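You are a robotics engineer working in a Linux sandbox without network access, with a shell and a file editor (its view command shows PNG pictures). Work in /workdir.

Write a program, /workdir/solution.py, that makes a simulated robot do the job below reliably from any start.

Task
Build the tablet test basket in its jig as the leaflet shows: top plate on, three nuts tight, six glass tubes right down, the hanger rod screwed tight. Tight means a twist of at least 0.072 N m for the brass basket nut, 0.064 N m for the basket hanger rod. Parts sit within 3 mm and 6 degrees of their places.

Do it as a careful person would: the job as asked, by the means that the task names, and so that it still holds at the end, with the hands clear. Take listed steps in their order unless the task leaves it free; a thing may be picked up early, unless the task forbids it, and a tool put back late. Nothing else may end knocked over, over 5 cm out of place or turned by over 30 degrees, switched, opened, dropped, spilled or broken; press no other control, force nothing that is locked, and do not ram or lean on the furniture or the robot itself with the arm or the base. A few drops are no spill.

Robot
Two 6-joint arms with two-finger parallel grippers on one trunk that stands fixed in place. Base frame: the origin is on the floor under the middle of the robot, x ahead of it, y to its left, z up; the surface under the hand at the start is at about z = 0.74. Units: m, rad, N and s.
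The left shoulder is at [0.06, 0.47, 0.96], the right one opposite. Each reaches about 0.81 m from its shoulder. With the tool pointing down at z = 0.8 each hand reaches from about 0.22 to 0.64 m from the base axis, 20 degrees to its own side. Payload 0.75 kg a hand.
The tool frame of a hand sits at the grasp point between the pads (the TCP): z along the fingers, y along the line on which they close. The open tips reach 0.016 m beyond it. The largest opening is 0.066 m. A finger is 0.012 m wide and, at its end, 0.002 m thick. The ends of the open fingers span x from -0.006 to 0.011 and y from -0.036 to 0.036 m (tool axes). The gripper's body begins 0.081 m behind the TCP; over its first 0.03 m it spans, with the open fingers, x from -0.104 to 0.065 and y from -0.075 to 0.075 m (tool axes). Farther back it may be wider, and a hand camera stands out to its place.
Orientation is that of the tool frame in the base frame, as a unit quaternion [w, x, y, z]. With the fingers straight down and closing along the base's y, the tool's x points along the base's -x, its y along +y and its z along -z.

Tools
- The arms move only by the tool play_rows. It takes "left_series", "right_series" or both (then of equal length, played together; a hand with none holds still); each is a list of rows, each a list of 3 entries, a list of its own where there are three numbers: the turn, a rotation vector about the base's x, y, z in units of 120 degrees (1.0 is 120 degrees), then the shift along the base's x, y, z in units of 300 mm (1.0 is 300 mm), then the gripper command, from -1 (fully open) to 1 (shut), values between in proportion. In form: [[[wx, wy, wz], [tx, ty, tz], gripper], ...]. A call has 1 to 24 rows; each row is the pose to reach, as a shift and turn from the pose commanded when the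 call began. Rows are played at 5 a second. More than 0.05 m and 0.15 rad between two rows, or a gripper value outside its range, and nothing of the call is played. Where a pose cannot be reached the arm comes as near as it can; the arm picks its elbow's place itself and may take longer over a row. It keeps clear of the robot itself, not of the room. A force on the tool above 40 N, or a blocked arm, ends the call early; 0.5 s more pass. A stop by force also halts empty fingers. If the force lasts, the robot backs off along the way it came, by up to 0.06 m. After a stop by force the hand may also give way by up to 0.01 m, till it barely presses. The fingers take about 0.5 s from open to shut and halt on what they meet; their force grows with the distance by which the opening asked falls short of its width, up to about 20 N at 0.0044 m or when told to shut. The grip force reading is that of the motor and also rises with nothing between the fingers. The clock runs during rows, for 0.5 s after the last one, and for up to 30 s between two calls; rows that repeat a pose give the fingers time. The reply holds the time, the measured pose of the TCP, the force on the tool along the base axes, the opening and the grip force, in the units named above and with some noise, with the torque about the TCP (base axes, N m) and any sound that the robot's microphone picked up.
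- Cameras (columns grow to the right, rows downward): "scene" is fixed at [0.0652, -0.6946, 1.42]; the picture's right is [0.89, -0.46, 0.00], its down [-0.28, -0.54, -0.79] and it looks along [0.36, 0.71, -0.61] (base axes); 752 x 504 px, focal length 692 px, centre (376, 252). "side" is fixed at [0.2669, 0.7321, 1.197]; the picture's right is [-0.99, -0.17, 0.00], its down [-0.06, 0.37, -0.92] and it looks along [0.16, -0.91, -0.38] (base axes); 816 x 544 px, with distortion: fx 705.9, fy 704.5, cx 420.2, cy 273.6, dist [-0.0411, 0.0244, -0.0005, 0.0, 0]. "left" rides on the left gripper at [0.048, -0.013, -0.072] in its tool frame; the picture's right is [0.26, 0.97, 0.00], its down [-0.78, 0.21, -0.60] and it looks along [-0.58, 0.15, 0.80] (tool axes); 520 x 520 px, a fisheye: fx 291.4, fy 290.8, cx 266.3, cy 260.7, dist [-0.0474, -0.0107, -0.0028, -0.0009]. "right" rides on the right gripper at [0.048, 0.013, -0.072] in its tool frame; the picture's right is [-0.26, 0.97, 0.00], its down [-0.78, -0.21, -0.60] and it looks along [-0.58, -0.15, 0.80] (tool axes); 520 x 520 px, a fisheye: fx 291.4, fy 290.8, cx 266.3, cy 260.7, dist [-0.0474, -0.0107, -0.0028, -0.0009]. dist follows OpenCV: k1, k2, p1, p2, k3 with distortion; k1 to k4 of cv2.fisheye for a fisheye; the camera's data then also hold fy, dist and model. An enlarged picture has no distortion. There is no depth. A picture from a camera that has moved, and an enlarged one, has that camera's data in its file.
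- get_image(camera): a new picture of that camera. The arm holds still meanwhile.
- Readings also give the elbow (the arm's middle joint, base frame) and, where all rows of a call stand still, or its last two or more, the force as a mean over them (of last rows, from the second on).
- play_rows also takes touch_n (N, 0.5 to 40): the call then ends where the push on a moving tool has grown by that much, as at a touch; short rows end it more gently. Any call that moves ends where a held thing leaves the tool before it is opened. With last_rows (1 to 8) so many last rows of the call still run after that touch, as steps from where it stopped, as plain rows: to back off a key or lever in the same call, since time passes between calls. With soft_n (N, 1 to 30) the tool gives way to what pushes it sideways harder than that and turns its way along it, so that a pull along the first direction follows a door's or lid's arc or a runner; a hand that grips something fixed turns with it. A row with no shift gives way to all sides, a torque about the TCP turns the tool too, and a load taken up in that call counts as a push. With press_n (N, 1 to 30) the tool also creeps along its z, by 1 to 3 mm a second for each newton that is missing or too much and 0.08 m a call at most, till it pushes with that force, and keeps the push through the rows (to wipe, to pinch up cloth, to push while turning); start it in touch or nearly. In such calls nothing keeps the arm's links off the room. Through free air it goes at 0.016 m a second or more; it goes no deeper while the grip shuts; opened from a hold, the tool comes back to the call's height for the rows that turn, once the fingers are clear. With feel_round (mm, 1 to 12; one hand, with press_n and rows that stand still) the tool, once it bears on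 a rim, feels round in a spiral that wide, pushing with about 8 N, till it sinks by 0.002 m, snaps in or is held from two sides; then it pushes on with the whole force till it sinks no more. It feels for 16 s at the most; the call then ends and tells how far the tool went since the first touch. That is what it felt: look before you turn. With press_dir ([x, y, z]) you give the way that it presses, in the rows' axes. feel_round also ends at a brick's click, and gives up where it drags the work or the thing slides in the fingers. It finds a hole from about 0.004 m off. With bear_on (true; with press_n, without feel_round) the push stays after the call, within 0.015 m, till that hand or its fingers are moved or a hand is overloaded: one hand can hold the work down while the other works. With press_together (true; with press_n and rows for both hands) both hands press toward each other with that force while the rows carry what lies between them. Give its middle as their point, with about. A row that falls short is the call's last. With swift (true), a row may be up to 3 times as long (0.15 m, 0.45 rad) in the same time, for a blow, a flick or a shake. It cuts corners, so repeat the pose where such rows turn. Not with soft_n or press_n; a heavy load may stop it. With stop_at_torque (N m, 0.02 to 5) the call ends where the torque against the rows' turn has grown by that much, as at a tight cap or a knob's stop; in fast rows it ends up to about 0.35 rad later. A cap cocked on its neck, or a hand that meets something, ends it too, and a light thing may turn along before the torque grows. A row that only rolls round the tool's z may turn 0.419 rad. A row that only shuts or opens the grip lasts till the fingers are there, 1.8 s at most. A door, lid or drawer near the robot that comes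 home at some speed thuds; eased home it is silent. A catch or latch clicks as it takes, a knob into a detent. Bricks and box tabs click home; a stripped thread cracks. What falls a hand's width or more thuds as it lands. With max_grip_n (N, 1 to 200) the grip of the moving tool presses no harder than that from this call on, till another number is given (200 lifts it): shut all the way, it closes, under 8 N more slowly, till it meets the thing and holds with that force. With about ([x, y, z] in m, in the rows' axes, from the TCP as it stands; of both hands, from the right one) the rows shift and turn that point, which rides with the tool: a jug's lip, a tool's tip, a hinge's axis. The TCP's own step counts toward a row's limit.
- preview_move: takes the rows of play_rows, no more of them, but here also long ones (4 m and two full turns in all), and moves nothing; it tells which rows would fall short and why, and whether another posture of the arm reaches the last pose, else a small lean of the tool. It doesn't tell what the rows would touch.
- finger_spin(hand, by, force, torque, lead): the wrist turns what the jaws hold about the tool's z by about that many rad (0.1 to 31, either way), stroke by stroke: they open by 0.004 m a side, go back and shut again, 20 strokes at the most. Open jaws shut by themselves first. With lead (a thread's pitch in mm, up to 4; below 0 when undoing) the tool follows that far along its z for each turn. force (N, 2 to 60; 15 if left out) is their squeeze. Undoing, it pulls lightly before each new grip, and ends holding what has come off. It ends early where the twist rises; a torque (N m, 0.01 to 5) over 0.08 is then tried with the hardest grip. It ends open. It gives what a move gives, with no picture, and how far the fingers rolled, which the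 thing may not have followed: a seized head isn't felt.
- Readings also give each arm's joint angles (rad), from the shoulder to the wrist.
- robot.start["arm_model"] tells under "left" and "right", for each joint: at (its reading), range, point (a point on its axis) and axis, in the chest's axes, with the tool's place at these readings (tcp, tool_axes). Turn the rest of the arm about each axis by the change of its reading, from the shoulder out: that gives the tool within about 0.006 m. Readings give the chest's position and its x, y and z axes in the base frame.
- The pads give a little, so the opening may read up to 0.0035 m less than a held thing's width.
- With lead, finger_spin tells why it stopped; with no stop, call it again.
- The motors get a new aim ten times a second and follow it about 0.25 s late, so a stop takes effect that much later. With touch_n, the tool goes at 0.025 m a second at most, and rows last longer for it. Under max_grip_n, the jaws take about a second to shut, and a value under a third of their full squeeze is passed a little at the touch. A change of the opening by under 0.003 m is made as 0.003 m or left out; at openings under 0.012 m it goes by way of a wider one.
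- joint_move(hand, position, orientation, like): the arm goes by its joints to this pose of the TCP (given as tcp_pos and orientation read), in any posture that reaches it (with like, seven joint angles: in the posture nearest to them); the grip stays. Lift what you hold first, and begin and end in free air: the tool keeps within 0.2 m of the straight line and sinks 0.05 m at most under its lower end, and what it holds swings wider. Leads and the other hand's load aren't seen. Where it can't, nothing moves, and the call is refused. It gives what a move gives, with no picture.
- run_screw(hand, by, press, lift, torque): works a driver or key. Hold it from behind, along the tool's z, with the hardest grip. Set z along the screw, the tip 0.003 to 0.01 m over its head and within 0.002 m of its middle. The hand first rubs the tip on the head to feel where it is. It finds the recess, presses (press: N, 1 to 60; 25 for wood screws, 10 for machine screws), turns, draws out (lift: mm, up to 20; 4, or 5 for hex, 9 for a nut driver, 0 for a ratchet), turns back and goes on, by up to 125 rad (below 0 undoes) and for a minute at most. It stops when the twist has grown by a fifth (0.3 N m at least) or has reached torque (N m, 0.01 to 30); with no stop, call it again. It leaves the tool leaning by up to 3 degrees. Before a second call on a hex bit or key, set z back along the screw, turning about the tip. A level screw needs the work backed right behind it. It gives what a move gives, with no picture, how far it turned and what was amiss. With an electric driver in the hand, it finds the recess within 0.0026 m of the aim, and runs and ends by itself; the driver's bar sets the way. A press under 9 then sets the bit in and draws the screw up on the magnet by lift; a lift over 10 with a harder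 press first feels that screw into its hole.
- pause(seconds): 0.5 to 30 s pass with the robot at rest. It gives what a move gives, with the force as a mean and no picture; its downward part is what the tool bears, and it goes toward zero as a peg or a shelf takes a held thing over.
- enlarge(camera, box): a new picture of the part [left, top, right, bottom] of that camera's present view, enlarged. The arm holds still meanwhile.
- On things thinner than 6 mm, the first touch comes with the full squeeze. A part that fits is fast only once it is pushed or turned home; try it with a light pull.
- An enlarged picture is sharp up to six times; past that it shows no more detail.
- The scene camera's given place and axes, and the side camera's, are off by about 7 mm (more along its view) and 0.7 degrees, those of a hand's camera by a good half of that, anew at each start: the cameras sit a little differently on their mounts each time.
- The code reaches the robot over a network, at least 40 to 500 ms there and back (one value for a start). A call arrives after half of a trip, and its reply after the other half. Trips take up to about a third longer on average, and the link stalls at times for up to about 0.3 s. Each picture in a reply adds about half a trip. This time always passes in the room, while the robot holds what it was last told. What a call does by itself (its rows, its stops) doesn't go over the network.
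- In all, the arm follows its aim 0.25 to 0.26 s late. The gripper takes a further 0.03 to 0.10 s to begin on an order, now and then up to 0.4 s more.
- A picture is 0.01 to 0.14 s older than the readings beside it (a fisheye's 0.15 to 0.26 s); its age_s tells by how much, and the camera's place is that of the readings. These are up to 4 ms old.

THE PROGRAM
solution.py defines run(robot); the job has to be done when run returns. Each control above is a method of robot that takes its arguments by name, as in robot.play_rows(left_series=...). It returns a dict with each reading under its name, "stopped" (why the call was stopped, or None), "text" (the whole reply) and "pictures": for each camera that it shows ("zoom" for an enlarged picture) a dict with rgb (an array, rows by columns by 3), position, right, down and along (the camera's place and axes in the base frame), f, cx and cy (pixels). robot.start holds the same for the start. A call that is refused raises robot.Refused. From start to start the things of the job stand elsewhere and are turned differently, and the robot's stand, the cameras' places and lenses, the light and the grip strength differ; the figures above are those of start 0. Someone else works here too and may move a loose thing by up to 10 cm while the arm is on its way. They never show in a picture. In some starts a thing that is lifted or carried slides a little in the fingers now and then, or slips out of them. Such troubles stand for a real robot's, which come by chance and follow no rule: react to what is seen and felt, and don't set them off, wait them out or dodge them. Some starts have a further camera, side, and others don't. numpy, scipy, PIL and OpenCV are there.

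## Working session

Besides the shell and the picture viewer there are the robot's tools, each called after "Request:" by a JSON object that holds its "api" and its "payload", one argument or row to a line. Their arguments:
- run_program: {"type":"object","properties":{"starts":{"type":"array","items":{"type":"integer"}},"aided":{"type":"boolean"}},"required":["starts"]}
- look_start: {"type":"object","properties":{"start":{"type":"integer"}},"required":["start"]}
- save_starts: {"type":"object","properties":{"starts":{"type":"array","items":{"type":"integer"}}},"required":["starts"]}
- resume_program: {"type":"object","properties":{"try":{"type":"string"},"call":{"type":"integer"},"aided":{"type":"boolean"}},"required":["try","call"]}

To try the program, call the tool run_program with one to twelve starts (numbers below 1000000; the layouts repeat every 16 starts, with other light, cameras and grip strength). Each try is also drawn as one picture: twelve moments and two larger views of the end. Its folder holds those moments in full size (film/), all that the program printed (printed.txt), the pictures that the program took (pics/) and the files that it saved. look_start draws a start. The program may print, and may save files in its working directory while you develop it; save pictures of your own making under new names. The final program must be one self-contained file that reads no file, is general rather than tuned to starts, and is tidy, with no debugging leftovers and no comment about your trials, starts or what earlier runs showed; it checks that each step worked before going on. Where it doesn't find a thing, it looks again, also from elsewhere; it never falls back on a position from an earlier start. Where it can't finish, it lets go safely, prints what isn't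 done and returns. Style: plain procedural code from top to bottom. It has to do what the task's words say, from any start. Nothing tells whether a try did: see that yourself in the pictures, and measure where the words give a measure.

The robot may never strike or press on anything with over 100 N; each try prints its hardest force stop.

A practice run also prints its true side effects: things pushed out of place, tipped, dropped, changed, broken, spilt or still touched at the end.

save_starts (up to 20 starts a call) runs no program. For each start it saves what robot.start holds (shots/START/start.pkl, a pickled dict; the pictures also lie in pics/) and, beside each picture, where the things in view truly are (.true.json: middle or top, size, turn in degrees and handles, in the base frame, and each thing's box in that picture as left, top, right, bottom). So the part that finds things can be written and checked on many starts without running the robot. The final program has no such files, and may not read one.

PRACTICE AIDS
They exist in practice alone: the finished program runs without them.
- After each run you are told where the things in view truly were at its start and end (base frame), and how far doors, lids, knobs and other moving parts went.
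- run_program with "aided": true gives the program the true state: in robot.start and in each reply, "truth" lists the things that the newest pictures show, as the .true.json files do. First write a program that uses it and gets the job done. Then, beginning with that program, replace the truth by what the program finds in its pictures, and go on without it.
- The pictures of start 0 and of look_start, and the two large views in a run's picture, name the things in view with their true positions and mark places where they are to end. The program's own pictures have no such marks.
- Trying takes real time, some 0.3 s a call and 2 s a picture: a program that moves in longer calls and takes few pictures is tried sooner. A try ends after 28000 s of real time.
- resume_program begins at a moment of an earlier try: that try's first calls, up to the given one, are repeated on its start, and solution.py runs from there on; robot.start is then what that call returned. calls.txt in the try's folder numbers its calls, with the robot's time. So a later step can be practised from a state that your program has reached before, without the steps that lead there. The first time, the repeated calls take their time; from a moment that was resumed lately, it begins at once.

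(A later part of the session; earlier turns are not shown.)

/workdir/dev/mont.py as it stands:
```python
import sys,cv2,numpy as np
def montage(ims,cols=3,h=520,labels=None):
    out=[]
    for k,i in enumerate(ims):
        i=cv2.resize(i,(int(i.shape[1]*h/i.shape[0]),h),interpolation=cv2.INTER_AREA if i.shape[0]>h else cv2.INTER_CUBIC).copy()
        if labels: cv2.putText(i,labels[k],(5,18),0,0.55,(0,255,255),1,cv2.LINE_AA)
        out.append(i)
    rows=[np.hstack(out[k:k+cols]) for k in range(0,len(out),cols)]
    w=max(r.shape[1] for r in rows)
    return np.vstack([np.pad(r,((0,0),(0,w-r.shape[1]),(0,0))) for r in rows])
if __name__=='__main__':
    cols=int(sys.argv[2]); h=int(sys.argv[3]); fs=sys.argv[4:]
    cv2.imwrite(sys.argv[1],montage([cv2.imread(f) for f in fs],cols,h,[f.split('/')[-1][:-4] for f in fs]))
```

Request:
{"api": "run_program", "payload": {
  "starts": [128,130,132,133,134,136,137,138,139,140,141,142]
}}

```text
start 128: the program ran to its end; ended at 1778 s after 905 calls; force stops 0; side effects: none; picture: runs/039_start128/film.png
truly, at the start (base frame, m): basket top plate middle [0.372, 0.099, 0.752], turned -99.0 degrees; glass basket tube middle [0.297, -0.075, 0.779], turned -32.0 degrees; glass basket tube middle [0.328, -0.172, 0.779], turned 83.0 degrees; glass basket tube middle [0.548, -0.341, 0.779], turned 119.0 degrees; glass basket tube middle [0.419, -0.103, 0.779], turned -3.0 degrees; glass basket tube middle [0.565, -0.235, 0.752], turned -91.0 degrees; glass basket tube middle [0.482, -0.277, 0.787], turned -90.0 degrees; brass basket nut middle [0.605, 0.151, 0.746], turned 25.0 degrees; brass basket nut middle [0.59, 0.212, 0.746], turned 140.0 degrees; brass basket nut middle [0.586, 0.076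, 0.746], turned 34.0 degrees; basket hanger rod middle [0.544, 0.142, 0.79], turned 98.0 degrees; tube draining board middle [0.452, -0.225, 0.751], turned -90.0 degrees; basket frame middle [0.492, -0.02, 0.788], turned -90.0 degrees; hanger stand middle [0.544, 0.142, 0.753], turned -82.0 degrees; yellow hose plug middle [0.304, 0.451, 0.747], turned 180.0 degrees; red hose plug middle [0.418, 0.455, 0.747], turned 180.0 degrees
truly, at the end (base frame, m): basket top plate middle [0.493, -0.02, 0.83], turned -90.0 degrees; glass basket tube middle [0.517, -0.034, 0.798], turned -13.0 degrees; glass basket tube middle [0.492, -0.049, 0.798], turned 62.0 degrees; glass basket tube middle [0.492, 0.008, 0.798], turned -160.0 degrees; glass basket tube middle [0.517, -0.006, 0.798], turned -27.0 degrees; glass basket tube middle [0.468, -0.006, 0.798], turned 142.0 degrees; glass basket tube middle [0.468, -0.035, 0.798], turned -40.0 degrees; brass basket nut middle [0.472, -0.056, 0.831], turned 1.0 degrees; brass basket nut middle [0.533, -0.02, 0.831], turned 90.0 degrees; brass basket nut middle [0.471, 0.015, 0.831], turned -22.0 degrees; basket hanger rod middle [0.493, -0.02, 0.882], turned 89.0 degrees; yellow hose plug middle [0.304, 0.451, 0.747], turned 180.0 degrees; white hose plug middle [0.342, 0.477, 0.747], turned 180.0 degrees; blue hose plug middle [0.38, 0.473, 0.747], turned 180.0 degrees; red hose plug middle [0.418, 0.455, 0.747], turned 180.0 degrees; tube draining board middle [0.452, -0.225, 0.751], turned -90.0 degrees
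The basket is built.

start 130: the program ran to its end; ended at 1176 s after 641 calls; force stops 0; side effects: none; picture: runs/039_start130/film.png
truly, at the start (base frame, m): basket top plate middle [0.342, 0.293, 0.752], turned -59.0 degrees; glass basket tube middle [0.301, 0.018, 0.779], turned 158.0 degrees; glass basket tube middle [0.33, -0.102, 0.787], turned -90.0 degrees; glass basket tube middle [0.288, -0.218, 0.752], turned 90.0 degrees; glass basket tube middle [0.343, 0.069, 0.779], turned -59.0 degrees; glass basket tube middle [0.39, -0.102, 0.787], turned -90.0 degrees; glass basket tube middle [0.468, -0.139, 0.779], turned -24.0 degrees; brass basket nut middle [0.395, 0.44, 0.746], turned -48.0 degrees; brass basket nut middle [0.44, 0.251, 0.746], turned 72.0 degrees; brass basket nut middle [0.539, 0.2, 0.746], turned 54.0 degrees; basket hanger rod middle [0.532, 0.306, 0.79], turned 70.0 degrees; tube draining board middle [0.36, -0.102, 0.751], turned -90.0 degrees; basket frame middle [0.442, 0.13, 0.788], turned -90.0 degrees; hanger stand middle [0.532, 0.306, 0.753], turned -110.0 degrees; basket leaflet middle [0.701, 0.199, 0.873], turned -96.0 degrees
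truly, at the end (base frame, m): basket top plate middle [0.442, 0.129, 0.83], turned -90.0 degrees; glass basket tube middle [0.442, 0.101, 0.798], turned -100.0 degrees; glass basket tube middle [0.417, 0.115, 0.798], turned -69.0 degrees; glass basket tube middle [0.466, 0.144, 0.798], turned 90.0 degrees; glass basket tube middle [0.417, 0.144, 0.798], turned -89.0 degrees; glass basket tube middle [0.442, 0.158, 0.798], turned 170.0 degrees; glass basket tube middle [0.467, 0.116, 0.798], turned 116.0 degrees; brass basket nut middle [0.483, 0.13, 0.831], turned -110.0 degrees; brass basket nut middle [0.421, 0.094, 0.831], turned -31.0 degrees; brass basket nut middle [0.421, 0.165, 0.831], turned 109.0 degrees; basket hanger rod middle [0.442, 0.129, 0.882], turned 35.0 degrees; yellow hose plug middle [0.254, 0.601, 0.747], turned 180.0 degrees; red hose plug middle [0.368, 0.605, 0.747], turned 180.0 degrees; blue hose plug middle [0.33, 0.623, 0.747], turned 180.0 degrees; white hose plug middle [0.292, 0.627, 0.747], turned 180.0 degrees; hanger stand middle [0.532, 0.305, 0.753], turned -110.0 degrees
The basket is built.

start 132: the program ran to its end; ended at 1079 s after 618 calls; force stops 0; side effects: none; picture: runs/039_start132/film.png
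truly, at the start (base frame, m): basket top plate middle [0.363, 0.247, 0.752], turned -103.0 degrees; glass basket tube middle [0.269, 0.062, 0.779], turned -41.0 degrees; glass basket tube middle [0.332, -0.126, 0.787], turned -106.0 degrees; glass basket tube middle [0.297, -0.173, 0.787], turned 42.0 degrees; glass basket tube middle [0.491, -0.007, 0.779], turned -133.0 degrees; glass basket tube middle [0.467, -0.152, 0.752], turned 74.0 degrees; glass basket tube middle [0.376, -0.192, 0.787], turned -106.0 degrees; brass basket nut middle [0.479, 0.348, 0.746], turned 77.0 degrees; brass basket nut middle [0.571, 0.321, 0.746], turned -50.0 degrees; brass basket nut middle [0.494, 0.187, 0.746], turned -110.0 degrees; basket hanger rod middle [0.49, 0.241, 0.79], turned 88.0 degrees; tube draining board middle [0.361, -0.134, 0.751], turned -106.0 degrees; basket frame middle [0.442, 0.08, 0.788], turned -90.0 degrees; basket leaflet middle [0.673, -0.023, 0.873], turned -97.0 degrees; hanger stand middle [0.49, 0.241, 0.753], turned -92.0 degrees; red hose plug middle [0.368, 0.555, 0.747], turned 180.0 degrees
truly, at the end (base frame, m): basket top plate middle [0.443, 0.08, 0.83], turned -90.0 degrees; glass basket tube middle [0.466, 0.066, 0.798], turned 60.0 degrees; glass basket tube middle [0.467, 0.094, 0.798], turned -117.0 degrees; glass basket tube middle [0.442, 0.051, 0.798], turned 0.0 degrees; glass basket tube middle [0.442, 0.108, 0.798], turned -114.0 degrees; glass basket tube middle [0.417, 0.066, 0.798], turned -140.0 degrees; glass basket tube middle [0.417, 0.094, 0.798], turned -117.0 degrees; brass basket nut middle [0.483, 0.08, 0.831], turned 28.0 degrees; brass basket nut middle [0.421, 0.044, 0.831], turned -125.0 degrees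; brass basket nut middle [0.421, 0.115, 0.831], turned 51.0 degrees; basket hanger rod middle [0.443, 0.08, 0.882], turned 52.0 degrees; yellow hose plug middle [0.254, 0.551, 0.747], turned 180.0 degrees; red hose plug middle [0.368, 0.555, 0.747], turned 180.0 degrees; blue hose plug middle [0.33, 0.573, 0.747], turned 180.0 degrees; white hose plug middle [0.292, 0.577, 0.747], turned 180.0 degrees; hanger stand middle [0.49, 0.241, 0.753], turned -91.0 degrees
The basket is built.

start 133: the program ran to its end; ended at 1307 s after 580 calls; force stops 0; side effects: none; picture: runs/039_start133/film.png
truly, at the start (base frame, m): basket top plate middle [0.293, 0.216, 0.752], turned 9.0 degrees; glass basket tube middle [0.277, -0.105, 0.787], turned -83.0 degrees; glass basket tube middle [0.283, -0.157, 0.787], turned -83.0 degrees; glass basket tube middle [0.289, -0.209, 0.787], turned -83.0 degrees; glass basket tube middle [0.484, 0.064, 0.779], turned -36.0 degrees; glass basket tube middle [0.471, -0.144, 0.779], turned 156.0 degrees; glass basket tube middle [0.348, -0.202, 0.787], turned -83.0 degrees; brass basket nut middle [0.452, 0.418, 0.746], turned -151.0 degrees; brass basket nut middle [0.388, 0.299, 0.746], turned 9.0 degrees; brass basket nut middle [0.284, 0.11, 0.746], turned 99.0 degrees; basket hanger rod middle [0.461, 0.193, 0.79], turned 88.0 degrees; basket frame middle [0.392, 0.08, 0.788], turned -90.0 degrees; tube draining board middle [0.313, -0.154, 0.751], turned -83.0 degrees; basket leaflet middle [0.633, -0.025, 0.873], turned -88.0 degrees; hanger stand middle [0.461, 0.193, 0.753], turned -92.0 degrees
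truly, at the end (base frame, m): basket top plate middle [0.393, 0.079, 0.83], turned 30.0 degrees; glass basket tube middle [0.393, 0.108, 0.798], turned -45.0 degrees; glass basket tube middle [0.368, 0.065, 0.798], turned -84.0 degrees; glass basket tube middle [0.393, 0.051, 0.798], turned -104.0 degrees; glass basket tube middle [0.417, 0.094, 0.798], turned -6.0 degrees; glass basket tube middle [0.417, 0.065, 0.798], turned -164.0 degrees; glass basket tube middle [0.368, 0.094, 0.798], turned -75.0 degrees; brass basket nut middle [0.433, 0.08, 0.831], turned 133.0 degrees; brass basket nut middle [0.372, 0.115, 0.831], turned -33.0 degrees; brass basket nut middle [0.372, 0.044, 0.831], turned 59.0 degrees; basket hanger rod middle [0.393, 0.079, 0.882], turned 53.0 degrees; red hose plug middle [0.318, 0.555, 0.747], turned 180.0 degrees; blue hose plug middle [0.28, 0.573, 0.747], turned 180.0 degrees; yellow hose plug middle [0.204, 0.551, 0.747], turned 180.0 degrees; white hose plug middle [0.242, 0.577, 0.747], turned 180.0 degrees; tube draining board middle [0.313, -0.154, 0.751], turned -83.0 degrees
The basket is built.

start 134: the program ran to its end; ended at 1156 s after 612 calls; force stops 0; side effects: none; picture: runs/039_start134/film.png
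truly, at the start (base frame, m): basket top plate middle [0.366, 0.324, 0.752], turned 20.0 degrees; glass basket tube middle [0.422, 0.027, 0.787], turned -90.0 degrees; glass basket tube middle [0.373, 0.03, 0.779], turned 109.0 degrees; glass basket tube middle [0.359, -0.049, 0.779], turned -62.0 degrees; glass basket tube middle [0.566, 0.075, 0.779], turned 123.0 degrees; glass basket tube middle [0.482, -0.025, 0.787], turned -90.0 degrees; glass basket tube middle [0.619, -0.065, 0.779], turned 64.0 degrees; brass basket nut middle [0.457, 0.351, 0.746], turned 160.0 degrees; brass basket nut middle [0.612, 0.288, 0.746], turned 122.0 degrees; brass basket nut middle [0.544, 0.267, 0.746], turned 113.0 degrees; basket hanger rod middle [0.549, 0.348, 0.79], turned 89.0 degrees; tube draining board middle [0.452, -0.025, 0.751], turned -90.0 degrees; basket frame middle [0.492, 0.18, 0.788], turned -90.0 degrees; hanger stand middle [0.549, 0.348, 0.753], turned -91.0 degrees; basket leaflet middle [0.762, 0.112, 0.873], turned -93.0 degrees
truly, at the end (base frame, m): basket top plate middle [0.493, 0.18, 0.83], turned 30.0 degrees; glass basket tube middle [0.467, 0.195, 0.798], turned -120.0 degrees; glass basket tube middle [0.492, 0.208, 0.798], turned 150.0 degrees; glass basket tube middle [0.468, 0.166, 0.798], turned -111.0 degrees; glass basket tube middle [0.492, 0.151, 0.798], turned 154.0 degrees; glass basket tube middle [0.517, 0.166, 0.798], turned -30.0 degrees; glass basket tube middle [0.517, 0.194, 0.798], turned 75.0 degrees; brass basket nut middle [0.533, 0.18, 0.831], turned 95.0 degrees; brass basket nut middle [0.472, 0.145, 0.831], turned 68.0 degrees; brass basket nut middle [0.472, 0.216, 0.831], turned 153.0 degrees; basket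 hanger rod middle [0.493, 0.18, 0.882], turned 55.0 degrees; yellow hose plug middle [0.304, 0.651, 0.747], turned -180.0 degrees; hanger stand middle [0.549, 0.349, 0.753], turned -91.0 degrees; white hose plug middle [0.342, 0.677, 0.747], turned -180.0 degrees; red hose plug middle [0.418, 0.655, 0.747], turned -180.0 degrees; blue hose plug middle [0.38, 0.673, 0.747], turned -180.0 degrees
The basket is built.

start 136: the program ran to its end; ended at 1477 s after 694 calls; force stops 0; side effects: none; picture: runs/039_start136/film.png
truly, at the start (base frame, m): basket top plate middle [0.276, 0.274, 0.752], turned 0.0 degrees; glass basket tube middle [0.331, -0.065, 0.787], turned -99.0 degrees; glass basket tube middle [0.323, -0.116, 0.787], turned -99.0 degrees; glass basket tube middle [0.315, -0.167, 0.787], turned -99.0 degrees; glass basket tube middle [0.438, 0.001, 0.779], turned -137.0 degrees; glass basket tube middle [0.4, -0.135, 0.787], turned 91.0 degrees; glass basket tube middle [0.465, -0.191, 0.779], turned 155.0 degrees; brass basket nut middle [0.452, 0.276, 0.746], turned -127.0 degrees; brass basket nut middle [0.489, 0.143, 0.746], turned 39.0 degrees; brass basket nut middle [0.427, 0.183, 0.746], turned 71.0 degrees; basket hanger rod middle [0.549, 0.257, 0.79], turned 71.0 degrees; tube draining board middle [0.353, -0.121, 0.751], turned -99.0 degrees; basket frame middle [0.392, 0.08, 0.788], turned -90.0 degrees; basket leaflet middle [0.64, -0.015, 0.873], turned -83.0 degrees; hanger stand middle [0.549, 0.257, 0.753], turned -109.0 degrees
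truly, at the end (base frame, m): basket top plate middle [0.392, 0.08, 0.83], turned 29.0 degrees; glass basket tube middle [0.416, 0.065, 0.798], turned -29.0 degrees; glass basket tube middle [0.417, 0.094, 0.798], turned -111.0 degrees; glass basket tube middle [0.392, 0.052, 0.798], turned -120.0 degrees; glass basket tube middle [0.392, 0.109, 0.798], turned -127.0 degrees; glass basket tube middle [0.368, 0.095, 0.798], turned 90.0 degrees; glass basket tube middle [0.367, 0.066, 0.798], turned -172.0 degrees; brass basket nut middle [0.371, 0.045, 0.831], turned -167.0 degrees; brass basket nut middle [0.433, 0.08, 0.831], turned 108.0 degrees; brass basket nut middle [0.372, 0.116, 0.831], turned 94.0 degrees; basket hanger rod middle [0.392, 0.08, 0.882], turned 1.0 degrees; red hose plug middle [0.318, 0.555, 0.747], turned 180.0 degrees; blue hose plug middle [0.28, 0.573, 0.747], turned 180.0 degrees; yellow hose plug middle [0.204, 0.551, 0.747], turned 180.0 degrees; white hose plug middle [0.242, 0.577, 0.747], turned 180.0 degrees; hanger stand middle [0.55, 0.257, 0.753], turned -109.0 degrees
The basket is built.

start 137: the program ran to its end; ended at 1803 s after 803 calls; force stops 0; side effects: none; picture: runs/039_start137/film.png
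truly, at the start (base frame, m): basket top plate middle [0.351, 0.133, 0.752], turned -136.0 degrees; glass basket tube middle [0.493, -0.178, 0.787], turned -1.0 degrees; glass basket tube middle [0.476, -0.216, 0.787], turned -93.0 degrees; glass basket tube middle [0.371, -0.205, 0.779], turned 48.0 degrees; glass basket tube middle [0.485, -0.113, 0.757], turned 87.0 degrees; glass basket tube middle [0.555, -0.227, 0.787], turned 144.0 degrees; glass basket tube middle [0.533, -0.271, 0.787], turned -93.0 degrees; brass basket nut middle [0.48, 0.331, 0.746], turned 111.0 degrees; brass basket nut middle [0.61, 0.14, 0.746], turned 87.0 degrees; brass basket nut middle [0.593, 0.095, 0.746], turned -17.0 degrees; basket hanger rod middle [0.589, 0.244, 0.79], turned 83.0 degrees; tube draining board middle [0.506, -0.218, 0.751], turned -93.0 degrees; basket frame middle [0.492, 0.03, 0.788], turned -90.0 degrees; hanger stand middle [0.589, 0.244, 0.753], turned -97.0 degrees
truly, at the end (base frame, m): basket top plate middle [0.493, 0.03, 0.83], turned -89.0 degrees; glass basket tube middle [0.492, 0.001, 0.798], turned 1.0 degrees; glass basket tube middle [0.492, 0.058, 0.798], turned -31.0 degrees; glass basket tube middle [0.517, 0.044, 0.798], turned 47.0 degrees; glass basket tube middle [0.468, 0.015, 0.798], turned -79.0 degrees; glass basket tube middle [0.468, 0.044, 0.798], turned 155.0 degrees; glass basket tube middle [0.517, 0.016, 0.798], turned -32.0 degrees; brass basket nut middle [0.533, 0.03, 0.831], turned 65.0 degrees; brass basket nut middle [0.472, -0.006, 0.831], turned -16.0 degrees; brass basket nut middle [0.471, 0.065, 0.831], turned -19.0 degrees; basket hanger rod middle [0.493, 0.03, 0.882], turned 54.0 degrees; yellow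 hose plug middle [0.304, 0.501, 0.747], turned 180.0 degrees; white hose plug middle [0.342, 0.527, 0.747], turned 180.0 degrees; blue hose plug middle [0.38, 0.523, 0.747], turned 180.0 degrees; red hose plug middle [0.418, 0.505, 0.747], turned 180.0 degrees; tube draining board middle [0.506, -0.218, 0.751], turned -93.0 degrees
The basket is built.

start 138: the program ran to its end; ended at 1246 s after 647 calls; force stops 0; side effects: none; picture: runs/039_start138/film.png
truly, at the start (base frame, m): basket top plate middle [0.38, 0.348, 0.752], turned 85.0 degrees; glass basket tube middle [0.299, 0.038, 0.779], turned 110.0 degrees; glass basket tube middle [0.436, -0.062, 0.787], turned -85.0 degrees; glass basket tube middle [0.447, -0.204, 0.779], turned -131.0 degrees; glass basket tube middle [0.531, 0.076, 0.753], turned -180.0 degrees; glass basket tube middle [0.496, -0.057, 0.787], turned -85.0 degrees; glass basket tube middle [0.46, -0.139, 0.787], turned 19.0 degrees; brass basket nut middle [0.508, 0.458, 0.746], turned -59.0 degrees; brass basket nut middle [0.437, 0.251, 0.746], turned 58.0 degrees; brass basket nut middle [0.544, 0.226, 0.746], turned -59.0 degrees; basket hanger rod middle [0.525, 0.335, 0.79], turned 94.0 degrees; tube draining board middle [0.466, -0.059, 0.751], turned -85.0 degrees; basket frame middle [0.442, 0.13, 0.788], turned -90.0 degrees; hanger stand middle [0.525, 0.335, 0.753], turned -86.0 degrees; red hose plug middle [0.368, 0.605, 0.747], turned 180.0 degrees; basket leaflet middle [0.689, 0.254, 0.873], turned -93.0 degrees
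truly, at the end (base frame, m): basket top plate middle [0.442, 0.13, 0.83], turned 29.0 degrees; glass basket tube middle [0.466, 0.116, 0.798], turned 179.0 degrees; glass basket tube middle [0.467, 0.144, 0.798], turned -112.0 degrees; glass basket tube middle [0.442, 0.101, 0.798], turned 180.0 degrees; glass basket tube middle [0.417, 0.116, 0.798], turned -111.0 degrees; glass basket tube middle [0.442, 0.159, 0.798], turned -65.0 degrees; glass basket tube middle [0.417, 0.144, 0.798], turned -50.0 degrees; brass basket nut middle [0.483, 0.13, 0.831], turned -129.0 degrees; brass basket nut middle [0.422, 0.095, 0.831], turned 48.0 degrees; brass basket nut middle [0.422, 0.166, 0.831], turned -95.0 degrees; basket hanger rod middle [0.442, 0.13, 0.882], turned 75.0 degrees; yellow hose plug middle [0.254, 0.601, 0.747], turned 180.0 degrees; red hose plug middle [0.368, 0.605, 0.747], turned 180.0 degrees; blue hose plug middle [0.33, 0.623, 0.747], turned 180.0 degrees; white hose plug middle [0.292, 0.627, 0.747], turned 180.0 degrees; hanger stand middle [0.525, 0.335, 0.753], turned -86.0 degrees
The basket is built.

start 139: the program ran to its end; ended at 1005 s after 607 calls; force stops 0; side effects: none; picture: runs/039_start139/film.png
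truly, at the start (base frame, m): basket top plate middle [0.313, 0.225, 0.752], turned 169.0 degrees; glass basket tube middle [0.321, 0.053, 0.779], turned -139.0 degrees; glass basket tube middle [0.387, 0.004, 0.779], turned -88.0 degrees; glass basket tube middle [0.308, -0.075, 0.779], turned 16.0 degrees; glass basket tube middle [0.491, 0.039, 0.779], turned 111.0 degrees; glass basket tube middle [0.45, -0.119, 0.787], turned -86.0 degrees; glass basket tube middle [0.453, -0.171, 0.787], turned -86.0 degrees; brass basket nut middle [0.422, 0.363, 0.746], turned 6.0 degrees; brass basket nut middle [0.484, 0.299, 0.746], turned -87.0 degrees; brass basket nut middle [0.548, 0.255, 0.746], turned -167.0 degrees; basket hanger rod middle [0.55, 0.33, 0.79], turned 113.0 degrees; tube draining board middle [0.42, -0.121, 0.751], turned -86.0 degrees; basket frame middle [0.442, 0.13, 0.788], turned -90.0 degrees; hanger stand middle [0.55, 0.33, 0.753], turned -67.0 degrees; basket leaflet middle [0.686, 0.05, 0.873], turned -93.0 degrees; red hose plug middle [0.368, 0.605, 0.747], turned 180.0 degrees
truly, at the end (base frame, m): basket top plate middle [0.442, 0.13, 0.83], turned 149.0 degrees; glass basket tube middle [0.418, 0.145, 0.798], turned -160.0 degrees; glass basket tube middle [0.466, 0.115, 0.798], turned -30.0 degrees; glass basket tube middle [0.467, 0.144, 0.798], turned -4.0 degrees; glass basket tube middle [0.442, 0.158, 0.798], turned 151.0 degrees; glass basket tube middle [0.442, 0.102, 0.798], turned -6.0 degrees; glass basket tube middle [0.418, 0.116, 0.798], turned -57.0 degrees; brass basket nut middle [0.421, 0.095, 0.831], turned -72.0 degrees; brass basket nut middle [0.483, 0.13, 0.831], turned -160.0 degrees; brass basket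 nut middle [0.422, 0.166, 0.831], turned 97.0 degrees; basket hanger rod middle [0.442, 0.13, 0.882], turned 64.0 degrees; yellow hose plug middle [0.254, 0.601, 0.747], turned 180.0 degrees; red hose plug middle [0.368, 0.605, 0.747], turned 180.0 degrees; blue hose plug middle [0.33, 0.623, 0.747], turned 180.0 degrees; white hose plug middle [0.292, 0.627, 0.747], turned 180.0 degrees; hanger stand middle [0.551, 0.33, 0.753], turned -66.0 degrees
The basket is built.

start 140: the program ran to its end; ended at 1423 s after 675 calls; force stops 0; side effects: none; picture: runs/039_start140/film.png
truly, at the start (base frame, m): basket top plate middle [0.339, 0.189, 0.752], turned -161.0 degrees; glass basket tube middle [0.35, -0.099, 0.787], turned -92.0 degrees; glass basket tube middle [0.349, -0.151, 0.787], turned -92.0 degrees; glass basket tube middle [0.374, -0.279, 0.779], turned 136.0 degrees; glass basket tube middle [0.496, -0.075, 0.779], turned 42.0 degrees; glass basket tube middle [0.409, -0.153, 0.787], turned -92.0 degrees; glass basket tube middle [0.512, -0.216, 0.779], turned -56.0 degrees; brass basket nut middle [0.349, 0.315, 0.746], turned 60.0 degrees; brass basket nut middle [0.563, 0.14, 0.746], turned -20.0 degrees; brass basket nut middle [0.551, 0.076, 0.746], turned -131.0 degrees; basket hanger rod middle [0.579, 0.205, 0.79], turned 100.0 degrees; tube draining board middle [0.379, -0.152, 0.751], turned -92.0 degrees; basket frame middle [0.442, 0.03, 0.788], turned -90.0 degrees; basket leaflet middle [0.711, -0.057, 0.873], turned -89.0 degrees; hanger stand middle [0.579, 0.205, 0.753], turned -80.0 degrees
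truly, at the end (base frame, m): basket top plate middle [0.442, 0.03, 0.83], turned 151.0 degrees; glass basket tube middle [0.467, 0.017, 0.798], turned -29.0 degrees; glass basket tube middle [0.466, 0.045, 0.798], turned -82.0 degrees; glass basket tube middle [0.417, 0.044, 0.798], turned 147.0 degrees; glass basket tube middle [0.442, 0.059, 0.798], turned 132.0 degrees; glass basket tube middle [0.442, 0.002, 0.798], turned -103.0 degrees; glass basket tube middle [0.418, 0.015, 0.798], turned -8.0 degrees; brass basket nut middle [0.422, -0.006, 0.831], turned -8.0 degrees; brass basket nut middle [0.421, 0.065, 0.831], turned -111.0 degrees; brass basket nut middle [0.483, 0.031, 0.831], turned 168.0 degrees; basket hanger rod middle [0.442, 0.03, 0.882], turned 67.0 degrees; yellow hose plug middle [0.254, 0.501, 0.747], turned -180.0 degrees; blue hose plug middle [0.33, 0.523, 0.747], turned -180.0 degrees; white hose plug middle [0.292, 0.527, 0.747], turned -180.0 degrees; red hose plug middle [0.368, 0.505, 0.747], turned -180.0 degrees; tube draining board middle [0.379, -0.152, 0.751], turned -92.0 degrees
The basket is built.

start 141: the program ran to its end; ended at 1472 s after 704 calls; force stops 0; side effects: none; picture: runs/039_start141/film.png
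truly, at the start (base frame, m): basket top plate middle [0.358, 0.072, 0.752], turned -173.0 degrees; glass basket tube middle [0.307, -0.029, 0.779], turned 26.0 degrees; glass basket tube middle [0.348, -0.1, 0.779], turned -154.0 degrees; glass basket tube middle [0.595, -0.329, 0.787], turned 58.0 degrees; glass basket tube middle [0.567, -0.122, 0.779], turned 103.0 degrees; glass basket tube middle [0.583, -0.257, 0.787], turned -37.0 degrees; glass basket tube middle [0.63, -0.295, 0.787], turned -65.0 degrees; brass basket nut middle [0.491, 0.299, 0.746], turned 138.0 degrees; brass basket nut middle [0.393, 0.177, 0.746], turned -98.0 degrees; brass basket nut middle [0.444, 0.097, 0.746], turned 168.0 degrees; basket hanger rod middle [0.582, 0.147, 0.79], turned 69.0 degrees; basket frame middle [0.492, -0.02, 0.788], turned -90.0 degrees; hanger stand middle [0.582, 0.147, 0.753], turned -111.0 degrees; yellow hose plug middle [0.304, 0.451, 0.747], turned 180.0 degrees; tube draining board middle [0.58, -0.261, 0.751], turned -65.0 degrees; red hose plug middle [0.418, 0.455, 0.747], turned 180.0 degrees
truly, at the end (base frame, m): basket top plate middle [0.491, -0.02, 0.83], turned 150.0 degrees; glass basket tube middle [0.516, -0.034, 0.798], turned 46.0 degrees; glass basket tube middle [0.516, -0.006, 0.798], turned -164.0 degrees; glass basket tube middle [0.467, -0.034, 0.798], turned 106.0 degrees; glass basket tube middle [0.491, -0.049, 0.798], turned 102.0 degrees; glass basket tube middle [0.491, 0.009, 0.798], turned 33.0 degrees; glass basket tube middle [0.466, -0.006, 0.798], turned -16.0 degrees; brass basket nut middle [0.471, -0.056, 0.831], turned 55.0 degrees; brass basket nut middle [0.471, 0.015, 0.831], turned -139.0 degrees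; brass basket nut middle [0.532, -0.02, 0.831], turned 116.0 degrees; basket hanger rod middle [0.491, -0.02, 0.882], turned 36.0 degrees; yellow hose plug middle [0.304, 0.451, 0.747], turned 180.0 degrees; white hose plug middle [0.342, 0.477, 0.747], turned 180.0 degrees; blue hose plug middle [0.38, 0.473, 0.747], turned 180.0 degrees; red hose plug middle [0.418, 0.455, 0.747], turned 180.0 degrees; tube draining board middle [0.58, -0.261, 0.751], turned -65.0 degrees
The basket is built.

start 142: the program ran to its end; ended at 1375 s after 679 calls; force stops 0; side effects: none; picture: runs/039_start142/film.png
truly, at the start (base frame, m): basket top plate middle [0.357, 0.27, 0.752], turned -138.0 degrees; glass basket tube middle [0.341, -0.115, 0.787], turned -60.0 degrees; glass basket tube middle [0.388, -0.158, 0.787], turned 49.0 degrees; glass basket tube middle [0.325, -0.243, 0.752], turned -60.0 degrees; glass basket tube middle [0.537, -0.037, 0.779], turned 119.0 degrees; glass basket tube middle [0.439, -0.112, 0.787], turned 94.0 degrees; glass basket tube middle [0.645, -0.167, 0.779], turned 26.0 degrees; brass basket nut middle [0.483, 0.392, 0.746], turned -32.0 degrees; brass basket nut middle [0.465, 0.235, 0.746], turned -81.0 degrees; brass basket nut middle [0.398, 0.146, 0.746], turned -75.0 degrees; basket hanger rod middle [0.57, 0.29, 0.79], turned 103.0 degrees; tube draining board middle [0.393, -0.145, 0.751], turned -60.0 degrees; basket frame middle [0.492, 0.08, 0.788], turned -90.0 degrees; hanger stand middle [0.57, 0.29, 0.753], turned -77.0 degrees; basket leaflet middle [0.741, 0.118, 0.873], turned -91.0 degrees
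truly, at the end (base frame, m): basket top plate middle [0.492, 0.081, 0.83], turned -90.0 degrees; glass basket tube middle [0.517, 0.067, 0.798], turned 9.0 degrees; glass basket tube middle [0.468, 0.066, 0.798], turned 59.0 degrees; glass basket tube middle [0.493, 0.109, 0.798], turned -91.0 degrees; glass basket tube middle [0.493, 0.052, 0.798], turned 110.0 degrees; glass basket tube middle [0.517, 0.095, 0.798], turned 84.0 degrees; glass basket tube middle [0.467, 0.095, 0.798], turned 36.0 degrees; brass basket nut middle [0.533, 0.081, 0.831], turned -90.0 degrees; brass basket nut middle [0.472, 0.045, 0.831], turned -122.0 degrees; brass basket nut middle [0.472, 0.116, 0.831], turned -104.0 degrees; basket hanger rod middle [0.492, 0.081, 0.882], turned 83.0 degrees; yellow hose plug middle [0.304, 0.551, 0.747], turned -180.0 degrees; white hose plug middle [0.342, 0.577, 0.747], turned -180.0 degrees; blue hose plug middle [0.38, 0.573, 0.747], turned -180.0 degrees; red hose plug middle [0.418, 0.555, 0.747], turned -180.0 degrees; tube draining board middle [0.393, -0.145, 0.751], turned -60.0 degrees
The basket is built.
```

```bash
cd /workdir; cmp solution.py dev/final_039.py && echo same; python3 - <<'E'
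import itertools,re
for s in (128,130,132,133,134,136,137,138,139,140,141,142):
    L=[l.split() for l in open(f'runs/039_start{s}/calls.txt')]
    seq=[(l[3][:2],l[0],l[1]) for l in L if l[3]!='pause']
    out=[]
    for k,g in itertools.groupby(seq,key=lambda x:x[0]):
        g=list(g); out.append({'pl':'p','en':'E','jo':'J','ge':'G'}.get(k,k)+(str(len(g)) if len(g)>1 else '')+('@%s'%g[0][2][:-2] if k=='jo' or (k=='pl' and len(g)>9) else ''))
    t=' '.join(out)
    t=re.sub(r'(?:p\d? )(?:E2 p2? ){12,}E2',' <SURVEY> ',t)
    t=re.sub(r'p\d+@(\d+) J@\d+ p2 J@\d+( p2 J@\d+)?',r'<SCREW@\1>',t)
    print(s,t[t.index('<SURVEY>'):]); print()
E
```

```text
same
128 <SURVEY>  p2 E p4 E p E p8 E p2 E p4 E p E2 p3 E2 p2 E2 p2 E2 <SCREW@261> p4 E2 p2 E  <SURVEY>  p3 E p4 E p E2 p3 E2 p2 E2 p2 E2 <SCREW@639> p4 E2 p2 E  <SURVEY>  p2 E p4 E p E2 p4 E2 p2 E2 p2 E2 <SCREW@1002> p4 E2 p2 E p4 E p E2 p11@1151 E2 p3 E p4 E p E2 p13@1200 E2 p E p6 E p E2 p10@1247 E2 p2 E p4 E p E p6 E p4 E p E2 p11@1318 E2 p3 E p4 E p E p6 E p4 E p E2 p10@1395 E2 p2 E p5 E p E p6 E p6 E p2 E p7 E p5 E p E2 p13@1524 E2 p3 E p4 E p E2 p5 E2 p2 E2 p2 E2 <SCREW@1594> p2 E2 p

130 <SURVEY>  p E p4 E p E p6 E p2 E p5 E p E2 p3 E2 p2 E2 p2 E2 <SCREW@255> p4 E2 p2 E p5 E p E2 p3 E2 p2 E2 p2 E2 <SCREW@399> p2 E2 p2 E p4 E p E2 p4 E2 p2 E2 p2 E2 <SCREW@539> p4 E2 p2 E p4 E p E2 p12@670 E2 p2 E p4 E p E2 p12@717 E2 p2 E p4 E p E2 p10@760 E2 p2 E p5 E p2 E2 p13@805 E2 p4 E p6 E p E p7 E p4 E p E2 p10@894 E2 p3 E p4 E p E p7 E p5 E p2 E p6 E p4 E p E2 p11@1018 E2 p2 E p4 E p E2 p2 E2 p2 E2 p2 E2 <SCREW@1074> p2 E2 p

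132 <SURVEY>  p E p5 E p E p6 E p2 E p4 E p E2 p3 E2 p2 E2 p2 E2 <SCREW@242> p2 E2 p E p4 E p E2 p2 E2 p2 E2 p2 E2 <SCREW@368> p2 E2 p3 E p5 E p2 E2 p3 E2 p2 E2 p2 E2 <SCREW@505> p2 E2 p E p4 E p E2 p10@628 E2 p2 E p4 E p E2 p10@671 E2 p2 E p4 E p E2 p9 E2 p2 E p4 E p E2 p13@754 E2 p2 E p5 E p E2 p13@800 E2 p2 E p5 E p2 E p8 E p4 E p2 E p6 E p4 E p E2 p12@930 E2 p2 E p4 E p E2 p2 E2 p2 E2 p2 E2 <SCREW@983> p2 E2 p

133 <SURVEY>  p E p4 E p E p5 E p2 E p4 E p E2 p2 E2 p2 E2 p2 E2 <SCREW@330> p2 E2 p2 E p4 E p E2 p3 E2 p2 E2 p2 E2 <SCREW@498> p2 E2 p2 E p4 E p E2 p2 E2 p2 E2 p2 E2 <SCREW@660> p2 E2 p2 E p4 E p E2 p13@805 E2 p2 E p4 E p E2 p12@871 E2 p2 E p5 E p E2 p8 E2 p2 E p4 E p E2 p14@989 E2 p2 E p6 E p E2 p10@1054 E2 p2 E p4 E p E2 p12@1112 E2 p2 E p4 E p E2 p3 E2 p2 E2 p2 E2 <SCREW@1192> p2 E2 p

134 <SURVEY>  p E p4 E p E p7 E p2 E p6 E p E2 p2 E2 p2 E2 p2 E2 <SCREW@268> p2 E2 p2 E p7 E p E2 p4 E2 p2 E2 p2 E2 <SCREW@416> p2 E2 p2 E p5 E p E2 p4 E2 p2 E2 p2 E2 <SCREW@565> p2 E2 p2 E p4 E p E2 p13@699 E2 p2 E p5 E p E2 p11@751 E2 p2 E p4 E p E2 p11@798 E2 p2 E p5 E p E2 p14@848 E2 p2 E p4 E p E2 p13@898 E2 p3 E p5 E p E p6 E p6 E p E2 p9 E2 p2 E p5 E p E2 p4 E2 p2 E2 p2 E2 <SCREW@1052> p2 E2 p

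136 <SURVEY>  p E p4 E p E p E p6 E p2 E  <SURVEY>  p2 E p4 E p E2 p2 E2 p2 E2 p2 E2 <SCREW@467> p2 E2 p2 E p4 E p E2 p4 E2 p2 E2 p2 E2 <SCREW@627> p4 E2 p2 E p4 E p2 E2 p2 E2 p2 E2 p2 E2 <SCREW@794> p2 E2 p2 E p4 E p E2 p12@936 E2 p2 E p5 E p E2 p11@998 E2 p2 E p6 E p E2 p11@1057 E2 p2 E p4 E p E2 p12@1113 E2 p E p5 E p E2 p17@1169 E2 p2 E p5 E p E p6 E p4 E p E2 p18@1271 E2 p2 E p5 E p E2 p5 E2 p2 E2 p2 E2 <SCREW@1365> p2 E2 p

137 <SURVEY>  p E p4 E p E p7 E p2 E  <SURVEY>  p2 E p5 E p E2 p5 E2 p2 E2 p2 E2 <SCREW@444> p2 E2 p E p7 E p E2 p3 E2 p2 E2 p2 E2 <SCREW@692> p2 E2 p3 E p5 E p E2 p2 E2 p2 E2 p2 E2 <SCREW@949> p2 E2 p2 E p4 E p E2 p12@1088 E2 p2 E p4 E p E p6 E p5 E p E2 p12@1181 E2 p2 E p4 E p E p6 E p4 E p E2 p11@1276 E2 p2 E p4 E p E2 p14@1328 E2 p2 E p5 E p E2 p15@1382 E2 p2 E p5 E p E p6 E p5 E p2 E p6 E p5 E p E2 p14@1532 E2 p2 E p4 E p E2 p5 E2 p2 E2 p2 E2 <SCREW@1609> p2 E2 p

138 <SURVEY>  p2 E p4 E p E p6 E p5 E p E p8 E p2 E p4 E p E2 p3 E2 p2 E2 p2 E2 <SCREW@324> p2 E2 p2 E p4 E p E2 p2 E2 p2 E2 p2 E2 <SCREW@463> p2 E2 p2 E p4 E p E2 p3 E2 p2 E2 p2 E2 <SCREW@606> p2 E2 p2 E p4 E p2 E2 p12@738 E2 p2 E p4 E p E2 p10@789 E2 p2 E p6 E p E2 p10@838 E2 p2 E p5 E p2 E2 p13@891 E2 p2 E p4 E p E p6 E p4 E p E2 p12@972 E2 p3 E p E p5 E p2 E p7 E p4 E p E2 p12@1079 E2 p2 E p4 E p E2 p4 E2 p2 E2 p2 E2 <SCREW@1145> p2 E2 p

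139 <SURVEY>  p E p4 E p E p6 E p2 E p5 E p E2 p4 E2 p2 E2 p2 E2 <SCREW@227> p2 E2 p2 E p5 E p E2 p3 E2 p2 E2 p2 E2 <SCREW@357> p2 E2 p2 E p5 E p E2 p4 E2 p2 E2 p2 E2 <SCREW@489> p2 E2 p2 E p6 E p2 E2 p10@614 E2 p2 E p4 E p E2 p11@657 E2 p2 E p4 E p E2 p12@699 E2 p2 E p4 E p E2 p11@740 E2 p2 E p5 E p2 E2 p11@783 E2 p3 E p5 E p E p6 E p4 E p E2 p10@856 E2 p2 E p4 E p E2 p5 E2 p2 E2 p2 E2 <SCREW@911> p2 E2 p

140 <SURVEY>  p E p6 E p E p8 E p2 E p5 E p E2 p2 E2 p2 E2 p2 E2 <SCREW@285> p2 E2 p E p5 E p2 E2 p5 E2 p2 E2 p2 E2 <SCREW@516> p2 E2 p2 E p5 E p E2 p3 E2 p2 E2 p2 E2 <SCREW@703> p2 E2 p2 E p4 E p E2 p15@834 E2 p E p5 E p E2 p10@889 E2 p3 E p4 E p E2 p8 E2 p2 E p5 E p E p6 E p4 E p E2 p12@1019 E2 p2 E p4 E p E p6 E p4 E p E2 p11@1104 E2 p3 E p4 E p E p6 E p4 E p E2 p12@1191 E2 p2 E p4 E p E2 p4 E2 p2 E2 p2 E2 <SCREW@1259> p2 E2 p

141 <SURVEY>  p2 E p5 E p E p8 E p2 E p5 E p E2 p2 E2 p2 E2 p2 E2 p30@287 E2 p2 E2 <SCREW@405> p4 E2 p2 E p5 E p E2 p2 E2 p2 E2 p2 E2 <SCREW@534> p4 E2 p2 E p5 E p E2 p2 E2 p2 E2 p2 E2 <SCREW@756> p4 E2 p2 E p4 E p E2 p13@891 E2 p2 E p4 E p E2 p17@944 E2 p E p4 E p E2 p15@995 E2 p2 E p5 E p E p6 E p4 E p E2 p19@1082 E2 p3 E p5 E p E p6 E p5 E p E2 p9 E2 p3 E p4 E p2 E2 p13@1227 E2 p3 E p5 E p E2 p2 E2 p2 E2 p2 E2 <SCREW@1301> p2 E2 p

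142 <SURVEY>  p E p4 E p E p7 E p2 E p4 E p E2 p3 E2 p2 E2 p2 E2 <SCREW@264> p4 E2 p E p4 E p E2 p2 E2 p2 E2 p2 E2 <SCREW@472> p2 E2 p E p6 E p E2 p4 E2 p2 E2 p2 E2 <SCREW@658> p2 E2 p2 E p5 E p2 E2 p11@781 E2 p2 E p4 E p E2 p17@831 E2 p2 E p4 E p E2 p8 E2 p2 E p6 E p E2 p12@932 E2 p3 E p E p4 E p E p6 E p5 E p E2 p11@1017 E2 p3 E p4 E p E p6 E p4 E p2 E p6 E p4 E p E2 p13@1148 E2 p2 E p4 E p E2 p3 E2 p2 E2 p2 E2 <SCREW@1208> p2 E2 p
```

```bash
cd /workdir; python3 - <<'E'
import itertools,re,glob,os
for s in (128,136,137):
    L=[l.split() for l in open(f'runs/039_start{s}/calls.txt')]
    seq=[(l[3][:2],l[0],l[1]) for l in L if l[3]!='pause']
    G=[(k,list(g)) for k,g in itertools.groupby(seq,key=lambda x:x[0])]
    pics=sorted(glob.glob(f'runs/039_start{s}/pics/*_zoom.png'),key=lambda f:int(os.path.basename(f).split('_')[0]))
    en=[l[0] for l in L if l[3]=='enlarge']; print(s,len(pics),len(en))
    for i,(k,g) in enumerate(G[:-20]):
        if k=='en' and len(g)==1 and all(len(G[i+j][1])==2 for j in range(2,16,2)) and i>45:
            n=en.index(g[0][1]); print('  survey after call',g[0][1],g[0][2],'plays then',len(G[i+1][1]),pics[n],pics[n+1])
E
```

```text
128 232 232
  survey after call 255 490.7 plays then 9 runs/039_start128/pics/295_zoom.png runs/039_start128/pics/306_zoom.png
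  survey after call 423 850.1 plays then 7 runs/039_start128/pics/473_zoom.png runs/039_start128/pics/482_zoom.png
136 187 187
  survey after call 163 292.4 plays then 3 runs/039_start136/pics/197_zoom.png runs/039_start136/pics/203_zoom.png
137 195 195
  survey after call 161 269.3 plays then 3 runs/039_start137/pics/192_zoom.png runs/039_start137/pics/198_zoom.png
```

```bash
cd /workdir; python3 dev/mont.py dev/m.png 4 420 runs/039_start128/pics/295_zoom.png runs/039_start128/pics/473_zoom.png runs/039_start136/pics/197_zoom.png runs/039_start137/pics/192_zoom.png; sed -n 254,268p runs/039_start128/calls.txt | tr '\n' ';'; echo;  sed -n 422,434p runs/039_start128/calls.txt | tr '\n' ';'
```

```text
254 490.6 s pause;255 490.7 s enlarge;256 492.4 s play_rows;257 494.4 s play_rows;258 495.6 s play_rows;259 496.9 s play_rows;260 498.1 s play_rows;261 501.5 s play_rows;262 502.5 s play_rows;263 504.3 s play_rows;264 507.3 s play_rows;265 508.4 s pause;266 508.5 s enlarge;267 508.6 s enlarge;268 511.1 s play_rows;
422 850.0 s pause;423 850.1 s enlarge;424 851.8 s play_rows;425 853.7 s play_rows;426 854.9 s play_rows;427 859.3 s play_rows;428 860.5 s play_rows;429 862.3 s play_rows;430 865.3 s play_rows;431 866.4 s pause;432 866.5 s enlarge;433 866.7 s enlarge;434 869.2 s play_rows;
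```

View /workdir/dev/m.png

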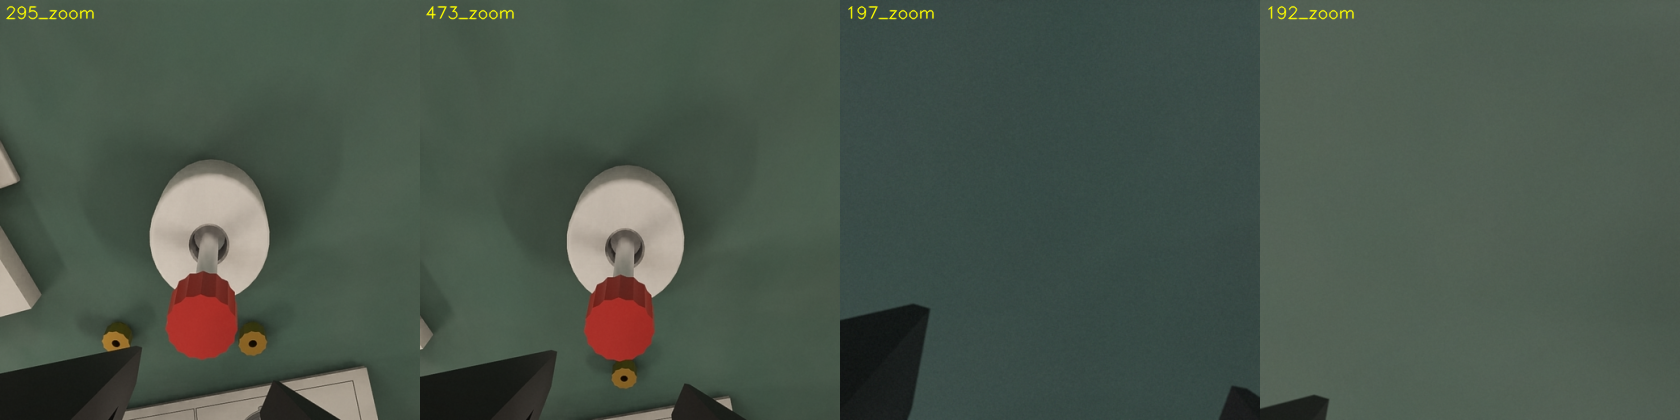

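View /workdir/runs/039_start128/film.png

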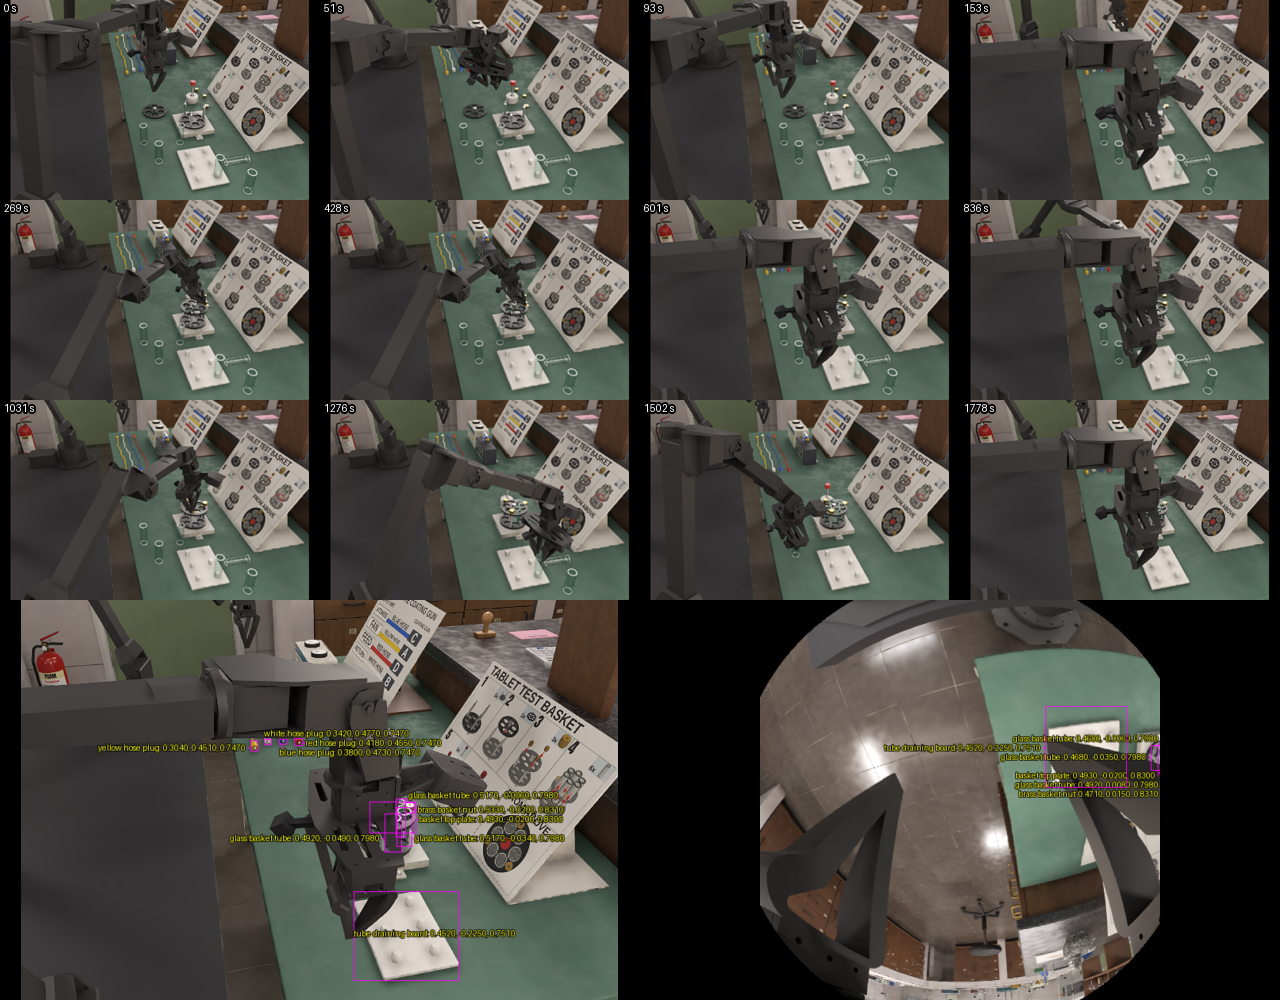

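```bash
cd /workdir; cmp solution.py dev/final_039.py && echo "final build in place"; python3 -c "import ast;ast.parse(open('solution.py').read());print('parses')"; grep -n "^import\|^from" solution.py; grep -nE "open\(|pickle|truth|DEV|say\(|imwrite|TODO|start [0-9]|run [0-9]" solution.py; grep -n "print(" solution.py; grep -n "#" solution.py | grep -v "# -----" | head -20
```

```text
final build in place
parses
7:import cv2
8:import numpy as np
9:from scipy.optimize import least_squares
10:from scipy.spatial.transform import Rotation
1843:        print("Not done: the jig was not found, so nothing was fitted.")
1849:    print("The basket is built." if done else "Not done. Not fitted or not tight: " + ", ".join(lacking))
28:# Each part has its origin in the middle of its foot and z along its axis; the jig's origin is in its top face.
152:# An arm's "error" holds six joint offsets, the shift of its base, and the turn and shift of its tool.
346:# An outline is an array of edge points: place, tangent, and the way to the brighter side (zero if unknown).
435:# The opaque cylinders of each kind: centre, radius, bottom, top, centres of tube holes.
779:# The share of a part's edges that has to match: in a close picture, and in a survey when it stands and when it lies.
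```

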